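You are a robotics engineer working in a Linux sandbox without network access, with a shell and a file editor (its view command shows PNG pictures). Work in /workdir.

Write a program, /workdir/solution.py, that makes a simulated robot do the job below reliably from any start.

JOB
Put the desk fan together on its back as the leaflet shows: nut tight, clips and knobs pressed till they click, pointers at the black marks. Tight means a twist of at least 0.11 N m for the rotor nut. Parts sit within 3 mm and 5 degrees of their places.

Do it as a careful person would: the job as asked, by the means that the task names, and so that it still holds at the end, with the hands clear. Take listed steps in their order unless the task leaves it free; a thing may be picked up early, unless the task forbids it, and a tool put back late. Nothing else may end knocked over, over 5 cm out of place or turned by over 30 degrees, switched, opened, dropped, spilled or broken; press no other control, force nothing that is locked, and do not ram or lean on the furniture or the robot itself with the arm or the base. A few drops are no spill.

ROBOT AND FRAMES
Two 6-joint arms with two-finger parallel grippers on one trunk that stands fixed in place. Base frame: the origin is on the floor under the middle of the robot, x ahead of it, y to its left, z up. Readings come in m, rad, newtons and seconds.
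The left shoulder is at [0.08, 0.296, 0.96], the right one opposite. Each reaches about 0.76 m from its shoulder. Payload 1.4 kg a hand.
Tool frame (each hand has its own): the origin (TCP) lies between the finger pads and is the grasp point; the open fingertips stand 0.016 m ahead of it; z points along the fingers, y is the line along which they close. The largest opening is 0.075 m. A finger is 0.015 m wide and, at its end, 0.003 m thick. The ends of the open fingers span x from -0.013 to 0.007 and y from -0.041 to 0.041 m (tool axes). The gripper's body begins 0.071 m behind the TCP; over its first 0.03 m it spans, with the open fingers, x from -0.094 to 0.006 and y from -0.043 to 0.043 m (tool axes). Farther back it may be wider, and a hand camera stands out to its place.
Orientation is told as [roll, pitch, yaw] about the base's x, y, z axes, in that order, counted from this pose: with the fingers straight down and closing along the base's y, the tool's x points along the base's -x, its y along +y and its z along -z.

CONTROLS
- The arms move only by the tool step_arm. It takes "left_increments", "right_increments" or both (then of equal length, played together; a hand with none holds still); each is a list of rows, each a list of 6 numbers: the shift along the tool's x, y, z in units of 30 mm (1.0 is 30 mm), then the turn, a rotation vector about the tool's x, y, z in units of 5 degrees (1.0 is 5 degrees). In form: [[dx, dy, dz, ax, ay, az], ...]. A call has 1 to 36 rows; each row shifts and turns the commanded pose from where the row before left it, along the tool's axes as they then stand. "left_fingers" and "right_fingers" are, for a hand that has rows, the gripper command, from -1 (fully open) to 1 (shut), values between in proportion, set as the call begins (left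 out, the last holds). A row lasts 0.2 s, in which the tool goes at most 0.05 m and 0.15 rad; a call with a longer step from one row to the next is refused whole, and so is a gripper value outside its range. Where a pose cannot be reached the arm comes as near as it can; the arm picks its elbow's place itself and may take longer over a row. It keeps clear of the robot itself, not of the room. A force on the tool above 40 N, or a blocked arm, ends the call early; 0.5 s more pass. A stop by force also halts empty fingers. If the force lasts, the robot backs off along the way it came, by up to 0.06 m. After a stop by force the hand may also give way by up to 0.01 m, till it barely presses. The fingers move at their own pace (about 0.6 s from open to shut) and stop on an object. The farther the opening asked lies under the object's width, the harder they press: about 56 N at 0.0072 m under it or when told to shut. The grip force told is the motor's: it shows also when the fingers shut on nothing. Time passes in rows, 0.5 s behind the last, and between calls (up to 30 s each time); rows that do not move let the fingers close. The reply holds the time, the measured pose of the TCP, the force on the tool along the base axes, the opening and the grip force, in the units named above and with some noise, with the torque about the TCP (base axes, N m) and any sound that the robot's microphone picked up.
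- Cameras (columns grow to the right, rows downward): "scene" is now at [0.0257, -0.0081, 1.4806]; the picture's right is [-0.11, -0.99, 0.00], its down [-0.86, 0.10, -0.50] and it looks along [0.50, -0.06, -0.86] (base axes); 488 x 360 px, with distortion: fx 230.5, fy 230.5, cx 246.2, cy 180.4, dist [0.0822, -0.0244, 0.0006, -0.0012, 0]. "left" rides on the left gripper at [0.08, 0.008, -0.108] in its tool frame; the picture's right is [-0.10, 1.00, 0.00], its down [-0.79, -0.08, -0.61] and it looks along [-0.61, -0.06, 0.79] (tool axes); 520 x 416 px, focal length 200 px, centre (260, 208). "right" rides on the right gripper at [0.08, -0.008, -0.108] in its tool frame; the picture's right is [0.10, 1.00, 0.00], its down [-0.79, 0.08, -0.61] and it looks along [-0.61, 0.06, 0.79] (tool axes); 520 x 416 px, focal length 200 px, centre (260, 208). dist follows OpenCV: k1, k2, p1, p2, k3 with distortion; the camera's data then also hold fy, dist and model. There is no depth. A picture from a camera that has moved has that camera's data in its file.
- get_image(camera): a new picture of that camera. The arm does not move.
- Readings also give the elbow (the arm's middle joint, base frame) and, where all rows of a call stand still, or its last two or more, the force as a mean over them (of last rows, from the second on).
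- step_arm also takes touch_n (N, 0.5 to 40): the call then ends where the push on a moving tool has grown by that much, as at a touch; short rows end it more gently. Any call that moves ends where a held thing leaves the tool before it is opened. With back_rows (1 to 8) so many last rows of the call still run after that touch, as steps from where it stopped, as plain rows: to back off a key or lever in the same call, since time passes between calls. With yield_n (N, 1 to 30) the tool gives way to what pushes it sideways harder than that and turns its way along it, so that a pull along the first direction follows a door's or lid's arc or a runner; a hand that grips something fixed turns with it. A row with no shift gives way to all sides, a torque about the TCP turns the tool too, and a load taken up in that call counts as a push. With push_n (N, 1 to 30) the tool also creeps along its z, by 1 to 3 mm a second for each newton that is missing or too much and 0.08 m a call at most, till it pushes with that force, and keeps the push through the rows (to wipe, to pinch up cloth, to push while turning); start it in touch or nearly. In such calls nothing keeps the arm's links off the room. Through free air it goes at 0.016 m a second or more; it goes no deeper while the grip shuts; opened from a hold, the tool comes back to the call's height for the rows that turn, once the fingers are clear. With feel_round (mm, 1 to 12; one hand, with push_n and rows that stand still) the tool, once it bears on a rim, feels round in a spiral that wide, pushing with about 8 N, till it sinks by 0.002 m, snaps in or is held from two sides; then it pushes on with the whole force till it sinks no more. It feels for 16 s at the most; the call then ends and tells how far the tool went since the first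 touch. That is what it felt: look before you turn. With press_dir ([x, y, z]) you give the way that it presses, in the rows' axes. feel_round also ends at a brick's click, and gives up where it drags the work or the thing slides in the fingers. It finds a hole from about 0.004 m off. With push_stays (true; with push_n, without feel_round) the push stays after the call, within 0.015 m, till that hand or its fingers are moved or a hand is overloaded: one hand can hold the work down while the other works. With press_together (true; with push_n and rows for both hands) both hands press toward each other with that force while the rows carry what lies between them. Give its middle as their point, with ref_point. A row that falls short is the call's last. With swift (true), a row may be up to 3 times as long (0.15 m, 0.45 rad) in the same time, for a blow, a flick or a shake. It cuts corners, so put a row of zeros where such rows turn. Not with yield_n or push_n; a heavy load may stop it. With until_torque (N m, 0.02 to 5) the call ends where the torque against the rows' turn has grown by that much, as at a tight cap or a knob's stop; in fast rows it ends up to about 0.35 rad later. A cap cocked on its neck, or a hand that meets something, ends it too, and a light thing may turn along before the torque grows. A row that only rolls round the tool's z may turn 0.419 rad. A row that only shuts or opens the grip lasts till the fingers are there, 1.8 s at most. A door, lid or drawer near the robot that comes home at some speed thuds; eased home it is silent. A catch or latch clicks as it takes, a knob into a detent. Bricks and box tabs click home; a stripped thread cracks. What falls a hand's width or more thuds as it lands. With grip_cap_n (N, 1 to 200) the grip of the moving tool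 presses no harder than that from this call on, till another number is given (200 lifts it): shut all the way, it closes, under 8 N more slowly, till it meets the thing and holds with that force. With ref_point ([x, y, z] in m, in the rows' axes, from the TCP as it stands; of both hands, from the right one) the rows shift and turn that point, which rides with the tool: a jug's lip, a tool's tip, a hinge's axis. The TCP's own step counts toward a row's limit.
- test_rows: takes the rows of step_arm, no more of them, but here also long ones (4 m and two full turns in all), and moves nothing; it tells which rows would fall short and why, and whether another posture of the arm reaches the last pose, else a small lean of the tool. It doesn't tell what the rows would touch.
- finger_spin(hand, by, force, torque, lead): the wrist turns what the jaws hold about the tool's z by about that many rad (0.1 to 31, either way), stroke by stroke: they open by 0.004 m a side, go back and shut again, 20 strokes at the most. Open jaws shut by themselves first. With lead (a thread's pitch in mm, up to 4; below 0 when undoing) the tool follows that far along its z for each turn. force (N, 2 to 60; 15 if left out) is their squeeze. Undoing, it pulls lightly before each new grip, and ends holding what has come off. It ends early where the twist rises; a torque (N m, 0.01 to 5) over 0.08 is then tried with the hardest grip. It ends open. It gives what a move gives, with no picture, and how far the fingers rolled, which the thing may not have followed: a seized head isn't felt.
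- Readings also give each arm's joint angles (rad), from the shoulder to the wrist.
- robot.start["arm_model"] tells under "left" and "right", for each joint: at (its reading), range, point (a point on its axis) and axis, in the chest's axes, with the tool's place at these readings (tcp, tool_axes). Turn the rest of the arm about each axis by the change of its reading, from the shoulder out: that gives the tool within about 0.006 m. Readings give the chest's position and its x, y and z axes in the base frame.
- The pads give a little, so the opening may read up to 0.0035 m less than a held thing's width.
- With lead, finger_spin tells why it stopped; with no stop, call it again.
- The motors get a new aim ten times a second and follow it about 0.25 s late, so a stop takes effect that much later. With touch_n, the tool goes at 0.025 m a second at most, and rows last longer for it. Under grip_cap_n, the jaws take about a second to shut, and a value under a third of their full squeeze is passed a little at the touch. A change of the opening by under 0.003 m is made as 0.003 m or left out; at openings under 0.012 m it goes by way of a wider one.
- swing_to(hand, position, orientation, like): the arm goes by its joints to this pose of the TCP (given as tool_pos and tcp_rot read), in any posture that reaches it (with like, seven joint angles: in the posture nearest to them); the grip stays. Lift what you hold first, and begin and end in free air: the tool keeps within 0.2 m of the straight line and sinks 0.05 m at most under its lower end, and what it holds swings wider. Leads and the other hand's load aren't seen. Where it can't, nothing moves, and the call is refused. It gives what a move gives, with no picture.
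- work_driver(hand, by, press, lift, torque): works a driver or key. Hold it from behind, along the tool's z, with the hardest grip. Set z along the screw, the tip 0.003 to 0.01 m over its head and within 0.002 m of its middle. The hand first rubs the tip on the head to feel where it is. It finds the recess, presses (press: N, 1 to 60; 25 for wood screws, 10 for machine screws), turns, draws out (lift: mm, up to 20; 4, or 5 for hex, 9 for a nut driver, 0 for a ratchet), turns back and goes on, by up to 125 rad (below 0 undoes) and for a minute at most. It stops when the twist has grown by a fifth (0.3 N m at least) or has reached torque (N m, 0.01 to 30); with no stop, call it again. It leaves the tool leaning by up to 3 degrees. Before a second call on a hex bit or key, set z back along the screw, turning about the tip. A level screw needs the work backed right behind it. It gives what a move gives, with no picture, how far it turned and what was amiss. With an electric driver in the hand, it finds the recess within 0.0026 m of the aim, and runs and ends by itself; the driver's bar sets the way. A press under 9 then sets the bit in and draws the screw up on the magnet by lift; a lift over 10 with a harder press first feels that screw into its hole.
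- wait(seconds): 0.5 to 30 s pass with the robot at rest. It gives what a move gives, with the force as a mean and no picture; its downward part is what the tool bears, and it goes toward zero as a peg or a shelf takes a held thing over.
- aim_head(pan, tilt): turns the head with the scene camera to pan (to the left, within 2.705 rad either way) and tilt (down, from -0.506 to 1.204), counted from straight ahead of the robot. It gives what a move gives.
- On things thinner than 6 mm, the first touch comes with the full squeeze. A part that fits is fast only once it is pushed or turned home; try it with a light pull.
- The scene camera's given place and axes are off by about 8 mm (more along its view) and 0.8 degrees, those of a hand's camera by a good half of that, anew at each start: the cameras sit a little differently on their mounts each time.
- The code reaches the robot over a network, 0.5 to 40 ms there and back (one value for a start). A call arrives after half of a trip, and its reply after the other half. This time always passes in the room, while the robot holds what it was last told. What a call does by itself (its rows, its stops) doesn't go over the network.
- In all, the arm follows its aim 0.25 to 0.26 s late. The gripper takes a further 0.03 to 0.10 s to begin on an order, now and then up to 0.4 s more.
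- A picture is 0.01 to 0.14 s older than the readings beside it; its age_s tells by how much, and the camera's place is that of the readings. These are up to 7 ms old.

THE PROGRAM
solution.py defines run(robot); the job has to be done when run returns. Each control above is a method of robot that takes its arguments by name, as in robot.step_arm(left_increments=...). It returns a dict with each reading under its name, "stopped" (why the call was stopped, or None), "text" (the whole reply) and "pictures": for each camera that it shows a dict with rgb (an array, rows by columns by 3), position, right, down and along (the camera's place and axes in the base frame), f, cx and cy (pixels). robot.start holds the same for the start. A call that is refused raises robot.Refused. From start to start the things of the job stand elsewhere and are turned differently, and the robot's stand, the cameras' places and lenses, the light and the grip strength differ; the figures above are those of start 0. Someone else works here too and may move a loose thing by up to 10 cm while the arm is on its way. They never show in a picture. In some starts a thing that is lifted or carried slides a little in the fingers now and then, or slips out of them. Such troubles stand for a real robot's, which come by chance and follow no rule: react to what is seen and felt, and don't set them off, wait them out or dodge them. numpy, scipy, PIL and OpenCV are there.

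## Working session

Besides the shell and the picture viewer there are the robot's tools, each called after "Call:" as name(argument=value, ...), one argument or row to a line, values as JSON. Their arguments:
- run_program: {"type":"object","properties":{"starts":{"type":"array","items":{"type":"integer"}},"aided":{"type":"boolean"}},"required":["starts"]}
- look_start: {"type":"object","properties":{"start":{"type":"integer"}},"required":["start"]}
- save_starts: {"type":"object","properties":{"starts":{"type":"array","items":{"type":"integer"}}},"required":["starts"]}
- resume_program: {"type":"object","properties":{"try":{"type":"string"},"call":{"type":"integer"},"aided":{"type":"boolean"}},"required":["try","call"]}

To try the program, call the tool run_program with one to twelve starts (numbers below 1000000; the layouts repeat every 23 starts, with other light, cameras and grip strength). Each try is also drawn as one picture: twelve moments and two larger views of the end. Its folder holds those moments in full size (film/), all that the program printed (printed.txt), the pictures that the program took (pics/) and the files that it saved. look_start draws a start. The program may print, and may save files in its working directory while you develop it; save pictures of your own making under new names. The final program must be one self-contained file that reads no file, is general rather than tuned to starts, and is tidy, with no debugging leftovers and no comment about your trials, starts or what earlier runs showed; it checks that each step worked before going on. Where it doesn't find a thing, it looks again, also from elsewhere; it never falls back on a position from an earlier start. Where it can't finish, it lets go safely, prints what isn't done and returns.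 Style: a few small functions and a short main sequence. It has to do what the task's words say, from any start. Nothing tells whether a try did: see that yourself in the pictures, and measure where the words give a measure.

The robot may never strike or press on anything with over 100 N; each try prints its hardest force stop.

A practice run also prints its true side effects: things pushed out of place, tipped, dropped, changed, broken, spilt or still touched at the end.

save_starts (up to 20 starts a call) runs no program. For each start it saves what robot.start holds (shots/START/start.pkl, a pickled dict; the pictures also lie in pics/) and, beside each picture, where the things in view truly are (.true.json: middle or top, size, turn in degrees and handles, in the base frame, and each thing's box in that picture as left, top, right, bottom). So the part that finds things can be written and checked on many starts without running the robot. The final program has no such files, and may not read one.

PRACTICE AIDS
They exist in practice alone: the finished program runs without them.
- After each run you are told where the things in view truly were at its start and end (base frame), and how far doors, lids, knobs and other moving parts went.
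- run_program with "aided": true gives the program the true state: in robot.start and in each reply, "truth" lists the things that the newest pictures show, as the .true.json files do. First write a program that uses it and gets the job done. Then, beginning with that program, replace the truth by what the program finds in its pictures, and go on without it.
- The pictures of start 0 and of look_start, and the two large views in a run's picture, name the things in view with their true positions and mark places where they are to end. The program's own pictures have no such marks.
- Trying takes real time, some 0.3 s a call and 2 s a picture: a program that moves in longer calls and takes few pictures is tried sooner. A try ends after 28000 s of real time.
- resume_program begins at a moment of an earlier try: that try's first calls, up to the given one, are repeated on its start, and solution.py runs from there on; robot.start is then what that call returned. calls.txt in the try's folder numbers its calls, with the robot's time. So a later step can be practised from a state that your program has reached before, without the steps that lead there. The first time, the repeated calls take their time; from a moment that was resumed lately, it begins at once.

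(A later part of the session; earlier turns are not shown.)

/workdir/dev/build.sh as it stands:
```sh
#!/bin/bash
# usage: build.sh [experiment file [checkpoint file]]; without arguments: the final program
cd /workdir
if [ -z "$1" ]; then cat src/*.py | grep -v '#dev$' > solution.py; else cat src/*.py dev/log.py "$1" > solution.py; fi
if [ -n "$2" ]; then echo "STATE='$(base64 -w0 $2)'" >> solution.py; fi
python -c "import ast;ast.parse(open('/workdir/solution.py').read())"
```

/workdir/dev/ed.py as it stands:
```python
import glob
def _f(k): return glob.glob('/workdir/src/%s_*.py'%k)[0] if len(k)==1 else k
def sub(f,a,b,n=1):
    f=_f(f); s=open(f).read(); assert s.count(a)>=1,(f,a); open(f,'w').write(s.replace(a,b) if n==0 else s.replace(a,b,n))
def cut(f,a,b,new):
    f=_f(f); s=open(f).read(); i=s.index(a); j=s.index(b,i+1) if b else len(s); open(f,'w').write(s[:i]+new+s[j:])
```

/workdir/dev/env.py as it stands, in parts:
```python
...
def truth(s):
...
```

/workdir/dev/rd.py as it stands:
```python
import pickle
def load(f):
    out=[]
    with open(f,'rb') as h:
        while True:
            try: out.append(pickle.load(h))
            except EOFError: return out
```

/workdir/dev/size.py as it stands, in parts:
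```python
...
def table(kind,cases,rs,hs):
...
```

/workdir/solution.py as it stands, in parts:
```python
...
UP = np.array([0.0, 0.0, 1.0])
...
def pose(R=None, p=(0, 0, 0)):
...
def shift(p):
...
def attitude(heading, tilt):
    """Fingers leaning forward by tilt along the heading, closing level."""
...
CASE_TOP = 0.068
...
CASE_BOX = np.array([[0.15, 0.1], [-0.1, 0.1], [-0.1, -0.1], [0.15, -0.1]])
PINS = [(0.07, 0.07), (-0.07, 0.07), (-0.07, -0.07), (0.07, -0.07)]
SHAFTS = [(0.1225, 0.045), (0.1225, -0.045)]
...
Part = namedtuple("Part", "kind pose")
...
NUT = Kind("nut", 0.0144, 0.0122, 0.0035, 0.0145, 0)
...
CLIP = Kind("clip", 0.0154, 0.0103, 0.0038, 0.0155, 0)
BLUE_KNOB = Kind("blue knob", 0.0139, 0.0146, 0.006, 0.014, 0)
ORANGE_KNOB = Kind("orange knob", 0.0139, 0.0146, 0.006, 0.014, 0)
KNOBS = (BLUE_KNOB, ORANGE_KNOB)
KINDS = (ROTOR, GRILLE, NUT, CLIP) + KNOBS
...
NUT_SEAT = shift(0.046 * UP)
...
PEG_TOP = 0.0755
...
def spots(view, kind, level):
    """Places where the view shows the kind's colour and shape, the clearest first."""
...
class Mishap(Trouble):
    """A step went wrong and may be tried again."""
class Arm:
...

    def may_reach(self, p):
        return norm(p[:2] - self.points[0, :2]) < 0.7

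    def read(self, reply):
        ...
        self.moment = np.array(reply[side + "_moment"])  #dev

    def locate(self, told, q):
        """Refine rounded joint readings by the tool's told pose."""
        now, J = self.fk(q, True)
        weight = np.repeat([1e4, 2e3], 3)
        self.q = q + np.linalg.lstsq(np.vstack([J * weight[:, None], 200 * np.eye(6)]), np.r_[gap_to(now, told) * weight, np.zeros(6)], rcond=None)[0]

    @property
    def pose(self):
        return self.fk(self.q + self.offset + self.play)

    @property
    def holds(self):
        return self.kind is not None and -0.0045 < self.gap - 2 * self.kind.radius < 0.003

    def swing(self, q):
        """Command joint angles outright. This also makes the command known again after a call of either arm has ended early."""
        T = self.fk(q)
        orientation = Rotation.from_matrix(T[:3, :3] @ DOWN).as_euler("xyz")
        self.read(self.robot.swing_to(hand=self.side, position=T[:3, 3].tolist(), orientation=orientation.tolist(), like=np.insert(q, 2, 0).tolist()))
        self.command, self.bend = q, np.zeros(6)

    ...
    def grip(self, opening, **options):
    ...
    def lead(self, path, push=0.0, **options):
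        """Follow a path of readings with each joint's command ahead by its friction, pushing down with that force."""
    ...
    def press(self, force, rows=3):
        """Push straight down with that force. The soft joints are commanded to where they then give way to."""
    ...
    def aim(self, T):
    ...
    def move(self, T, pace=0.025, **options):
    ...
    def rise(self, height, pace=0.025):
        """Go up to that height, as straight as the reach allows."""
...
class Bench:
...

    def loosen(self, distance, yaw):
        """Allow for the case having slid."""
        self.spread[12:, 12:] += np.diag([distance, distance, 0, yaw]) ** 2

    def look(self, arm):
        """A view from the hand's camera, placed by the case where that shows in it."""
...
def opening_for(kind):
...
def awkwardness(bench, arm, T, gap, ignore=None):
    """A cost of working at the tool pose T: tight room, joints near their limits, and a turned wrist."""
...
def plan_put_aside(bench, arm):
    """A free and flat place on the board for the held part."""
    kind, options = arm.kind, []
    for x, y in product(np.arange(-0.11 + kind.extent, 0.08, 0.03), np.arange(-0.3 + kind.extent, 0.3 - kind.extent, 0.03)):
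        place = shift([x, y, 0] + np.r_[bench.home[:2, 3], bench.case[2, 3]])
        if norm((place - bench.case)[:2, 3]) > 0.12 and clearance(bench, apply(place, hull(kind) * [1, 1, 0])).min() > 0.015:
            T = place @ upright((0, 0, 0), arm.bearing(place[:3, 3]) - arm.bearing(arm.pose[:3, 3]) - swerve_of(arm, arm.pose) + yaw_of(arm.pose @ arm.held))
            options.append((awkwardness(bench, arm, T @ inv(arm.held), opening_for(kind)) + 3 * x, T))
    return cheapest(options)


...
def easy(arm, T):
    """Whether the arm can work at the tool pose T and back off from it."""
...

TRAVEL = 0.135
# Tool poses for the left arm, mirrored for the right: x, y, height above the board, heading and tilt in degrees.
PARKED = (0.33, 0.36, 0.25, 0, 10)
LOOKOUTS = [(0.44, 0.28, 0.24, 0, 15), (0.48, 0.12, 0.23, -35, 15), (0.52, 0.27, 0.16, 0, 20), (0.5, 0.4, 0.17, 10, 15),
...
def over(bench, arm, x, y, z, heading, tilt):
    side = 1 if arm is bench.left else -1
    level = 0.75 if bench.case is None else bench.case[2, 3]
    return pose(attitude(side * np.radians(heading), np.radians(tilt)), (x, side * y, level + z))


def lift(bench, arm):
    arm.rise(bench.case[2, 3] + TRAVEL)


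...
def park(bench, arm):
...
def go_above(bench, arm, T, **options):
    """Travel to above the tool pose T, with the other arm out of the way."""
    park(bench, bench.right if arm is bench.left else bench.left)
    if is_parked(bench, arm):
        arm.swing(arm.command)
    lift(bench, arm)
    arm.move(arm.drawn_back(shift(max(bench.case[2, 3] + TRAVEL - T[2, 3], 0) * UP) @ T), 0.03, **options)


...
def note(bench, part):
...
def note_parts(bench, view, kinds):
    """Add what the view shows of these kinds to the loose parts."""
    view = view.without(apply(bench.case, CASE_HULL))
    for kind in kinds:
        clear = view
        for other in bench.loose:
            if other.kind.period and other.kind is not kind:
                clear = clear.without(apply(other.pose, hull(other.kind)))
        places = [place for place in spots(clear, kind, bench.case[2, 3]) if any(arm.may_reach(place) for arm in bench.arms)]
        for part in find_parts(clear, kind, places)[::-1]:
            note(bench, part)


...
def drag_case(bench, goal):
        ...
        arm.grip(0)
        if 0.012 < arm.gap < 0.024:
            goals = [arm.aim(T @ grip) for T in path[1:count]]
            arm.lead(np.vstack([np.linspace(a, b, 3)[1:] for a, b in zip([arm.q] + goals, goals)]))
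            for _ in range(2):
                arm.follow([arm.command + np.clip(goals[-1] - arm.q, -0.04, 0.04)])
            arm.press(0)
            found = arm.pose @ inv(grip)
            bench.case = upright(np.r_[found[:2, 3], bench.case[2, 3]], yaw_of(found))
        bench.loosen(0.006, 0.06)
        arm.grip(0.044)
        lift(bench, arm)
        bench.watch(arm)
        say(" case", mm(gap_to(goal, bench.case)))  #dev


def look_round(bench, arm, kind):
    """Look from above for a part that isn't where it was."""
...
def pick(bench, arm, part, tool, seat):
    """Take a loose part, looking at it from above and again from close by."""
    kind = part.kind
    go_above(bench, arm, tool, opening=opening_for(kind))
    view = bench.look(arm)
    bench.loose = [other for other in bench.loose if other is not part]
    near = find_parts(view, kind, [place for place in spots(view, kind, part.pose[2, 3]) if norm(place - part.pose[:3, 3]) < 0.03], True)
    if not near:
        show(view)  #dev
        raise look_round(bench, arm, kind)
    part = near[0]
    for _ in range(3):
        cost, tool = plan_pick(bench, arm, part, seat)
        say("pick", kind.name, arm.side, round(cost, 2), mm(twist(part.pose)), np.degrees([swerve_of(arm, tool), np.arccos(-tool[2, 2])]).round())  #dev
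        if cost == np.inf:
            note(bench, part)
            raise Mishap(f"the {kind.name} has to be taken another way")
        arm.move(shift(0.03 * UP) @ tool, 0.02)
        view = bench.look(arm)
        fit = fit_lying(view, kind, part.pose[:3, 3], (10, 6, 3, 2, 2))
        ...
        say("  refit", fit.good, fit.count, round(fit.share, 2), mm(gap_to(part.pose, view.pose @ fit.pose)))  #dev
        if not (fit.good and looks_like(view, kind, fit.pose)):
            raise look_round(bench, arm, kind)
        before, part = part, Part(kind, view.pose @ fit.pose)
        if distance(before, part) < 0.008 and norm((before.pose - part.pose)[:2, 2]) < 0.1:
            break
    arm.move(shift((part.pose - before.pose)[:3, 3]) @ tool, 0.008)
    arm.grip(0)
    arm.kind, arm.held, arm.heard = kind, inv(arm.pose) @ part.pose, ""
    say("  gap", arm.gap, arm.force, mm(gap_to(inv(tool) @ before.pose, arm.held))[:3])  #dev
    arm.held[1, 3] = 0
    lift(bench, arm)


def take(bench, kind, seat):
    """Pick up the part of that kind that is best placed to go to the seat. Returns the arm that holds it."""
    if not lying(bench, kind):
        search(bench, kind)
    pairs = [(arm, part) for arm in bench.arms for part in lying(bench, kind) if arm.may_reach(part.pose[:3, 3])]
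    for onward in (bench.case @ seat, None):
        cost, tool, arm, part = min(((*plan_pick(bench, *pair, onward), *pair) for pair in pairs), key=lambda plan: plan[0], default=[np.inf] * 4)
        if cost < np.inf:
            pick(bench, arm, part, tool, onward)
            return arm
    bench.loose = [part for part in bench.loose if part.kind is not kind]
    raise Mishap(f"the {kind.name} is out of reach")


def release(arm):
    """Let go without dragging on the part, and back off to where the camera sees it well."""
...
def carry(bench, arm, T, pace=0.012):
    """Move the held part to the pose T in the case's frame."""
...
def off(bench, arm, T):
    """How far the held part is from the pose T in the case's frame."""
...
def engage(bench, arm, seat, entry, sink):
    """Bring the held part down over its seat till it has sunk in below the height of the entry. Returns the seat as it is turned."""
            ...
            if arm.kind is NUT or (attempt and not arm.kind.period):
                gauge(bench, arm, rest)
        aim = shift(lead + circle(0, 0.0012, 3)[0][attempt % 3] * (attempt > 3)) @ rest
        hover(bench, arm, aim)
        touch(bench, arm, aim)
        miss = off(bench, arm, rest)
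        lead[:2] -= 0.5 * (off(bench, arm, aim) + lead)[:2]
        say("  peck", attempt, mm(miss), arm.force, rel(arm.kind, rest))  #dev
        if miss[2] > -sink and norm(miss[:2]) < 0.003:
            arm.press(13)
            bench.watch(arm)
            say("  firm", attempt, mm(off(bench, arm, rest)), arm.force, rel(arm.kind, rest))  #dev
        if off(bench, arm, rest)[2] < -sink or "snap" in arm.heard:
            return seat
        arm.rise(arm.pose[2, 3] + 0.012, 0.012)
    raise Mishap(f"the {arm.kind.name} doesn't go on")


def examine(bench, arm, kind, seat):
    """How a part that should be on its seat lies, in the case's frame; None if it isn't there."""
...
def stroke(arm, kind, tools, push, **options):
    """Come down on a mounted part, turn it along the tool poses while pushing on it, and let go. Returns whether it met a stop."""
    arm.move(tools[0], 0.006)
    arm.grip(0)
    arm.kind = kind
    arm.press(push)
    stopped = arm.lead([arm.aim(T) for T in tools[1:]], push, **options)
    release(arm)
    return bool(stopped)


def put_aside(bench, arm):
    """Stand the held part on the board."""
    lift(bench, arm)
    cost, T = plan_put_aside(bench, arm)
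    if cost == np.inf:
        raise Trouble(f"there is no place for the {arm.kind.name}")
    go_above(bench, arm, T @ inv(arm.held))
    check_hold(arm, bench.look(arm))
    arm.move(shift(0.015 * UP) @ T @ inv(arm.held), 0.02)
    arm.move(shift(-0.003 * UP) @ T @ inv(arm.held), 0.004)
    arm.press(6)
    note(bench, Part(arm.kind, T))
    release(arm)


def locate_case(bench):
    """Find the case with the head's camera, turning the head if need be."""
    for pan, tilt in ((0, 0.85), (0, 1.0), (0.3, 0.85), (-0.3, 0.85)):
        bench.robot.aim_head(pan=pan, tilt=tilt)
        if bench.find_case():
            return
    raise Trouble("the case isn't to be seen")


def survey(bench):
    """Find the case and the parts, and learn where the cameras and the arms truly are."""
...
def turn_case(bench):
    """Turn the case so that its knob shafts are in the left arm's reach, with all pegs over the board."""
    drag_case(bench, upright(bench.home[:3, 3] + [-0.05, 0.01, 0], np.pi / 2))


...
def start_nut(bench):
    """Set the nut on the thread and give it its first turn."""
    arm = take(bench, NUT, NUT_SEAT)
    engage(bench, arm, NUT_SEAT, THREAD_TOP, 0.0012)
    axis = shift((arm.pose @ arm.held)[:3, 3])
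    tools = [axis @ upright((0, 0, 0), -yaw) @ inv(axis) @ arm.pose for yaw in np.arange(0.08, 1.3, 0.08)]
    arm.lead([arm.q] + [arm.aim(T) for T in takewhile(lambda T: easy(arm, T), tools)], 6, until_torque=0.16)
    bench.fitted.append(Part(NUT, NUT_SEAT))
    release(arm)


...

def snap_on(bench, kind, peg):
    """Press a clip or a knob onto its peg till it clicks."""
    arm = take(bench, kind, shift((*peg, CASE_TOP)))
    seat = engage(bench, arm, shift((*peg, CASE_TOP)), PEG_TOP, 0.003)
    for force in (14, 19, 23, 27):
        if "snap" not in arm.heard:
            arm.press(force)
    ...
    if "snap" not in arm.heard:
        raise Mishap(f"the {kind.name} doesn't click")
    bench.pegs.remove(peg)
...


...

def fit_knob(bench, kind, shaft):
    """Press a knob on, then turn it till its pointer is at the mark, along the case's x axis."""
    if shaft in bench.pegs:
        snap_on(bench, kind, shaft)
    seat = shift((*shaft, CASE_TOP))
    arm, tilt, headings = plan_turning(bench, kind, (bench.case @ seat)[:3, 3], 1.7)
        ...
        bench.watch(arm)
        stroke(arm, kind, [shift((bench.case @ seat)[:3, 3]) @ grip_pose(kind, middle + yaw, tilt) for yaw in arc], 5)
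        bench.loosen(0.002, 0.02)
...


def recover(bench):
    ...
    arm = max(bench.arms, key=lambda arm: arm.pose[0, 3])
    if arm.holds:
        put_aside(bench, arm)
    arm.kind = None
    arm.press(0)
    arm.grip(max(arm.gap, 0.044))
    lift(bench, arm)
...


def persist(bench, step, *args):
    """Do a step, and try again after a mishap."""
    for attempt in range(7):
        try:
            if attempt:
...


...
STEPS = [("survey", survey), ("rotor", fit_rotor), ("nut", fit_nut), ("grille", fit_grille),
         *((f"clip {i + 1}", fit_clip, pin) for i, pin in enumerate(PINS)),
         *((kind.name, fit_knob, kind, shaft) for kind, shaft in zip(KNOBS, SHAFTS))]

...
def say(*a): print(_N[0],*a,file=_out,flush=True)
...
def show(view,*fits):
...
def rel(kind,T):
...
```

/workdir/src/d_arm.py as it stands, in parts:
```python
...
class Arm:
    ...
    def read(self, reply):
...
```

```bash
cd /workdir && cat dev/drift.py; python dev/drift.py "037*" | cut -c1-250; ls shots | tr '\n' ' '; python - <<'E'
exec(open('/workdir/dev/env.py').read())
for s in range(20):
    try: T=truth(s)
    except Exception as e: print(s,e); continue
    print(s,[(x['name'][:9],x['centre'],x.get('yaw')) for x in T if 'case' in x['name'] or 'board' in x['name'] or 'mat' in x['name'] or 'leaf' in x['name']])
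print({x['name'] for x in truth(0)})
E
```

```text
exec(open('/workdir/dev/env.py').read())
for run in sorted(glob.glob('/workdir/runs/%s'%sys.argv[1])):
    lines={}
    for l in open(run+'/dbg.txt'):
        w=l.split()
        if len(w)>1: lines.__setitem__(int(w[0]),w[1] if w[1]!='=====' else w[2]+w[-1])
    g=[n for n,t in lines.items() if t.startswith('clip1')]
    last=None; out=[]
    for i,(n,k,r,_) in enumerate(load(run+'/log.pkl')):
        c=[x for x in r.get('truth') or [] if 'case' in x['name']]
        if c and g and i>=g[0]:
            c=np.r_[np.array(c[0]['centre'][:2])*1000,c[0]['yaw']]
            if last is None or np.abs(c-last).max()>2.5:
                nxt=min([m for m in lines if m>=i],default=None)
                out.append('%d%s(%s)'%(i,(c if last is None else c-last).round().astype(int),lines.get(nxt))); last=c
    print(run[-8:],*out)
_start10 316[523  38  -4](clip1) 455[-3  1 -1](firm)
_start14 326[516 -19   1](clip1) 363[-22 -12   0](HEARD) 364[-12  -6   0](hold) 365[   9 -363  -32](hold) 367[-4  3 -1](STOPPED) 368[-7 -1 -2](STOPPED) 370[-20   6   0](hold) 371[-11   4   0](hold) 372[ 48 -11   1](hold) 374[-7  0 -1](STOPPED) 375[-4
_start15 288[523  76  -2](clip1) 438[-21  -8 -14](pointer) 489[ -9   8 -10](pointer) 501[-3  4 -5](pointer)
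_start16 321[516 -16   0](clip1) 437[-10   3   2](HEARD) 483[0 1 3](pointer)
_start17 288[519 -20  -1](clip1) 424[-3 -1 -1](peck)
_start18 313[523  79  -2](clip1) 438[-3 -1 -1](peck) 481[-27  -5 -17](pointer) 493[-3  1 -1](orangeknob)
_start19 307[516 -15   4](clip1) 459[-6 -2 -1](HEARD) 532[ 2 -1  3](pointer)
7_start5 352[524  32  -2](clip1) 454[-4  1  0](HEARD) 533[ 2 -1  4](pointer)
0 1 10 11 12 13 14 15 16 17 18 19 2 3 4 5 6 7 8 9 0 [('desk fan ', [0.595, 0.05, 0.786], -90.0), ('drying bo', [0.595, 0.05, 0.744], -90.0)]
1 [('desk fan ', [0.595, -0.05, 0.786], -90.0)]
2 []
3 [('desk fan ', [0.595, 0.05, 0.786], -90.0), ('drying bo', [0.595, 0.05, 0.744], -90.0)]
4 [('desk fan ', [0.595, -0.05, 0.786], -90.0), ('drying bo', [0.595, -0.05, 0.744], -90.0)]
5 []
6 [('desk fan ', [0.595, -0.05, 0.786], -90.0), ('drying bo', [0.595, -0.05, 0.744], -90.0)]
7 [('desk fan ', [0.595, -0.05, 0.786], -90.0), ('drying bo', [0.595, -0.05, 0.744], -90.0)]
8 [('desk fan ', [0.595, -0.05, 0.786], -90.0), ('drying bo', [0.595, -0.05, 0.744], -90.0)]
9 []
10 []
11 [('desk fan ', [0.595, -0.05, 0.786], -90.0), ('drying bo', [0.595, -0.05, 0.744], -90.0)]
12 [('desk fan ', [0.595, -0.05, 0.786], -90.0), ('drying bo', [0.595, -0.05, 0.744], -90.0)]
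13 [('desk fan ', [0.595, -0.1, 0.786], -90.0), ('drying bo', [0.595, -0.1, 0.744], -90.0)]
14 [('desk fan ', [0.595, -0.05, 0.786], -90.0), ('drying bo', [0.595, -0.05, 0.744], -90.0)]
15 [('desk fan ', [0.595, 0.05, 0.786], -90.0), ('drying bo', [0.595, 0.05, 0.744], -90.0)]
16 [('desk fan ', [0.595, -0.05, 0.786], -90.0)]
17 [('desk fan ', [0.595, -0.05, 0.786], -90.0)]
18 [('desk fan ', [0.595, 0.05, 0.786], -90.0), ('drying bo', [0.595, 0.05, 0.744], -90.0)]
19 [('desk fan ', [0.595, -0.05, 0.786], -90.0), ('drying bo', [0.595, -0.05, 0.744], -90.0)]
{'fan rotor', 'rotor nut', 'drying board', 'speed knob', 'yellow t-shirt', 'timer knob', 'desk fan case', 'front grille', 'grille clip', 'room door lever'}
```

```bash
cd /workdir && for d in runs/03[2-7]*; do awk '/=====/{s=$3} /HEARD/{printf "%s:%s ", s, $3} END{print ""}' $d/dbg.txt; done | sort | uniq -c; python - <<'E'
exec(open('/workdir/dev/env.py').read())
seen=set()
for run in glob.glob('/workdir/runs/037*'):
    for n,k,r,_ in load(run+'/log.pkl'):
        if r.get('heard'): seen.add((n,repr(r['heard'])))
print(seen)
E
grep -n "blocked" runs/037*/dbg.txt | cut -c1-120
```

```text
      5 
      1 clip:snap clip:pop 
      1 clip:snap clip:snap clip:snap 
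     16 clip:snap clip:snap clip:snap clip:snap blue:snap orange:snap 
{('step_arm', "'snap'"), ('step_arm', "'pop'")}
runs/037_start10/dbg.txt:129:454 STOPPED stopped in row 3 (left hand): the arm was blocked; the commanded pose is now th
runs/037_start15/dbg.txt:102:367 STOPPED stopped in row 3 (right hand): the arm was blocked; the commanded pose is now t
runs/037_start15/dbg.txt:115:396 STOPPED stopped in row 3 (left hand): the arm was blocked; the commanded pose is now th
runs/037_start17/dbg.txt:124:427 STOPPED stopped in row 3 (right hand): the arm was blocked; the commanded pose is now t
```

```bash
cd /workdir && rm -rf src_037 && cp -r src src_037 && python - <<'E'
exec(open('dev/ed.py').read())
sub('c','PINS = [(0.07, 0.07), (-0.07, 0.07), (-0.07, -0.07), (0.07, -0.07)]','PINS = [(0.07, -0.07), (-0.07, 0.07), (-0.07, -0.07), (0.07, 0.07)]')
# arm
sub('d','''    def swing(self, q):''','''    @property
    def clicked(self):
        return "snap" in self.heard

    def swing(self, q):''')
# put aside where both arms reach
sub('f','''    """A free and flat place on the board for the held part."""''','''    """A free and flat place on the board for the held part, if possible in both arms' reach."""''')
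sub('f','''            options.append((awkwardness(bench, arm, T @ inv(arm.held), opening_for(kind)) + 3 * x, T))''',
'''            reach = max(other.reach(place[:3, 3]) for other in bench.arms)
            options.append((awkwardness(bench, arm, T @ inv(arm.held), opening_for(kind)) + 15 * reach, T))''')
sub('d','''    def may_reach(self, p):
        return norm(p[:2] - self.points[0, :2]) < 0.7
''','''    def reach(self, p):
        return norm(p[:2] - self.points[0, :2])
''')
sub('g','if any(arm.may_reach(place) for arm in bench.arms)]','if min(arm.reach(place) for arm in bench.arms) < REACH]')
sub('g','if arm.may_reach(part.pose[:3, 3])]','if arm.reach(part.pose[:3, 3]) < REACH]')
sub('g','TRAVEL = 0.135\n','TRAVEL = 0.135\nREACH = 0.7\n')
sub('g','''< 0.03], True)
    if not near:
        show(view)  #dev
        raise look_round(bench, arm, kind)
    part = near[0]
''','''< 0.04], True)
    if not near:
        show(view)  #dev
        raise look_round(bench, arm, kind)
    part = near[0]
''')
sub('g','''    arm.kind, arm.held, arm.heard = kind, inv(arm.pose) @ part.pose, ""''','''    arm.kind, arm.held = kind, inv(arm.pose) @ part.pose''')
sub('g','''< -sink or "snap" in arm.heard:''','''< -sink or arm.clicked:''')
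sub('g','''        if miss[2] > -sink and norm(miss[:2]) < 0.003:''','''        if miss[2] > -sink and norm(miss[:2]) < 0.003 and not arm.clicked:''')
sub('g','''        if off(bench, arm, rest)[2] < -sink or arm.clicked:
            return seat
        arm.rise(''','''        if off(bench, arm, rest)[2] < -sink or arm.clicked:
            return seat
        arm.rise(''')
sub('g','''    arm.move(tools[0], 0.006)
    arm.grip(0)
    arm.kind = kind
    arm.press(push)
    stopped = arm.lead([arm.aim(T) for T in tools[1:]], push, **options)
''','''    path = [arm.aim(T) for T in tools[1:]]
    arm.move(tools[0], 0.006)
    arm.grip(0)
    arm.kind = kind
    arm.press(push)
    stopped = arm.lead(path, push, **options)
''')
sub('g','''    note(bench, Part(arm.kind, T))
    release(arm)
''','''    note(bench, Part(arm.kind, T))
    release(arm)


def empty(bench, arm):
    """Let go of what the hand holds: where it is if it has clicked home, else on the board."""
    if arm.holds:
        arm.press(0)
        if arm.clicked:
            release(arm)
        else:
            put_aside(bench, arm)
    arm.kind = None
''')
# survey
sub('h','''            view = bench.look(arm)
            note_parts(bench, view, KINDS)
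''','''            before, view = bench.case, bench.look(arm)
            bench.loose = [Part(kind, bench.case @ inv(before) @ T) for kind, T in bench.loose]
            note_parts(bench, view, KINDS)
''')
sub('h','[-0.05, 0.01, 0], np.pi / 2','[-0.044, 0.01, 0], np.pi / 2')
sub('h','''    arm.lead([arm.q] + [arm.aim(T) for T in takewhile(lambda T: easy(arm, T), tools)], 6, until_torque=0.16)
    bench.fitted.append(Part(NUT, NUT_SEAT))
''','''    bench.fitted.append(Part(NUT, NUT_SEAT))
    arm.lead([arm.q] + [arm.aim(T) for T in takewhile(lambda T: easy(arm, T), tools)], 6, until_torque=0.16)
''')
cut('h','def snap_on(','def fit_knob(','''def press_home(bench, arm, seat):
    """Press the part in the hand down its peg. If it doesn't click, take hold of it higher up and press again."""
    kind = arm.kind
    for attempt in range(3):
        if attempt:
            carry(bench, arm, shift(0.003 * UP) @ seat, 0.006)
            arm.grip(0)
            arm.kind = kind
        for force in (14, 19, 23, 27):
            if not arm.clicked:
                arm.press(force)
        say("  pressed", arm.heard, arm.force, rel(kind, seat))  #dev
        release(arm)
        bench.loosen(0.002, 0.02)
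        if arm.clicked:
            return
        if examine(bench, arm, kind, seat) is None:
            raise Mishap(f"the {kind.name} has come off its peg")
    note(bench, Part(kind, bench.case @ seat))
    raise Mishap(f"the {kind.name} doesn't click")


def snap_on(bench, kind, peg):
    """Put a clip or a knob on its peg and press it till it clicks."""
    seat = shift((*peg, CASE_TOP))
    if not (bench.left.clicked or bench.right.clicked):
        arm = take(bench, kind, seat)
        press_home(bench, arm, engage(bench, arm, seat, PEG_TOP, 0.003))
    bench.pegs.remove(peg)
    bench.fitted.append(Part(kind, seat))


''')
sub('h','''def fit_knob(bench, kind, shaft):
    """Press a knob on, then turn it till its pointer is at the mark, along the case's x axis."""
    if shaft in bench.pegs:
        snap_on(bench, kind, shaft)
''','''def point_knob(bench, kind, shaft):
    """Turn a knob till its pointer is at the mark, along the case's x axis. Pushing on it keeps the case from turning along."""
''')
sub('h','for yaw in arc], 5)','for yaw in arc], 13)')
sub('h','''    if arm.holds:
        put_aside(bench, arm)
    arm.kind = None
    arm.press(0)
''','''    empty(bench, arm)
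    arm.press(0)
''')
sub('h','''    """Do a step, and try again after a mishap."""
''','''    """Do a step, and try again after a mishap."""
    bench.left.heard = bench.right.heard = ""
''')
sub('h','''            if arm.holds:
                put_aside(bench, arm)
            park(bench, arm)''','''            empty(bench, arm)
            park(bench, arm)''')
sub('h','''         *((f"clip {i + 1}", fit_clip, pin) for i, pin in enumerate(PINS)),
         *((kind.name, fit_knob, kind, shaft) for kind, shaft in zip(KNOBS, SHAFTS))]''','''         *((f"clip {i + 1}", snap_on, CLIP, pin) for i, pin in enumerate(PINS)),
         ("blue knob", snap_on, BLUE_KNOB, SHAFTS[0]), ("blue pointer", point_knob, BLUE_KNOB, SHAFTS[0]),
         ("orange knob", snap_on, ORANGE_KNOB, SHAFTS[1]), ("orange pointer", point_knob, ORANGE_KNOB, SHAFTS[1])]''')
sub('g','''    level = 0.75 if bench.case is None else bench.case[2, 3]
    return pose(attitude(side * np.radians(heading), np.radians(tilt)), (x, side * y, level + z))''','''    return pose(attitude(side * np.radians(heading), np.radians(tilt)), (x, side * y, bench.level + z))''')
sub('g','arm.rise(bench.case[2, 3] + TRAVEL)','arm.rise(bench.level + TRAVEL)')
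sub('g','max(bench.case[2, 3] + TRAVEL - T[2, 3], 0)','max(bench.level + TRAVEL - T[2, 3], 0)')
sub('g','spots(clear, kind, bench.case[2, 3])','spots(clear, kind, bench.level)')
sub('g','np.r_[found[:2, 3], bench.case[2, 3]]','np.r_[found[:2, 3], bench.level]')
sub('f','np.r_[bench.home[:2, 3], bench.case[2, 3]]','np.r_[bench.home[:2, 3], bench.level]')
sub('e','''    def loosen(self''','''    @property
    def level(self):
        """The height of the board. Till the case is found, that of a usual table."""
        return 0.75 if self.case is None else self.case[2, 3]

    def loosen(self''')
E
grep -n "heard\|may_reach" src/*.py; dev/build.sh dev/full.py; python -m pyflakes solution.py 2>/dev/null | head
```

```text
src/d_arm.py:31:        self.kind, self.held, self.heard = None, None, ""
src/d_arm.py:81:        self.heard += reply.get("heard") or ""
src/d_arm.py:101:        return "snap" in self.heard
src/e_bench.py:37:        arm.heard += reply.get("heard") or ""
src/h_steps.py:133:        say("  pressed", arm.heard, arm.force, rel(kind, seat))  #dev
src/h_steps.py:195:    bench.left.heard = bench.right.heard = ""
```

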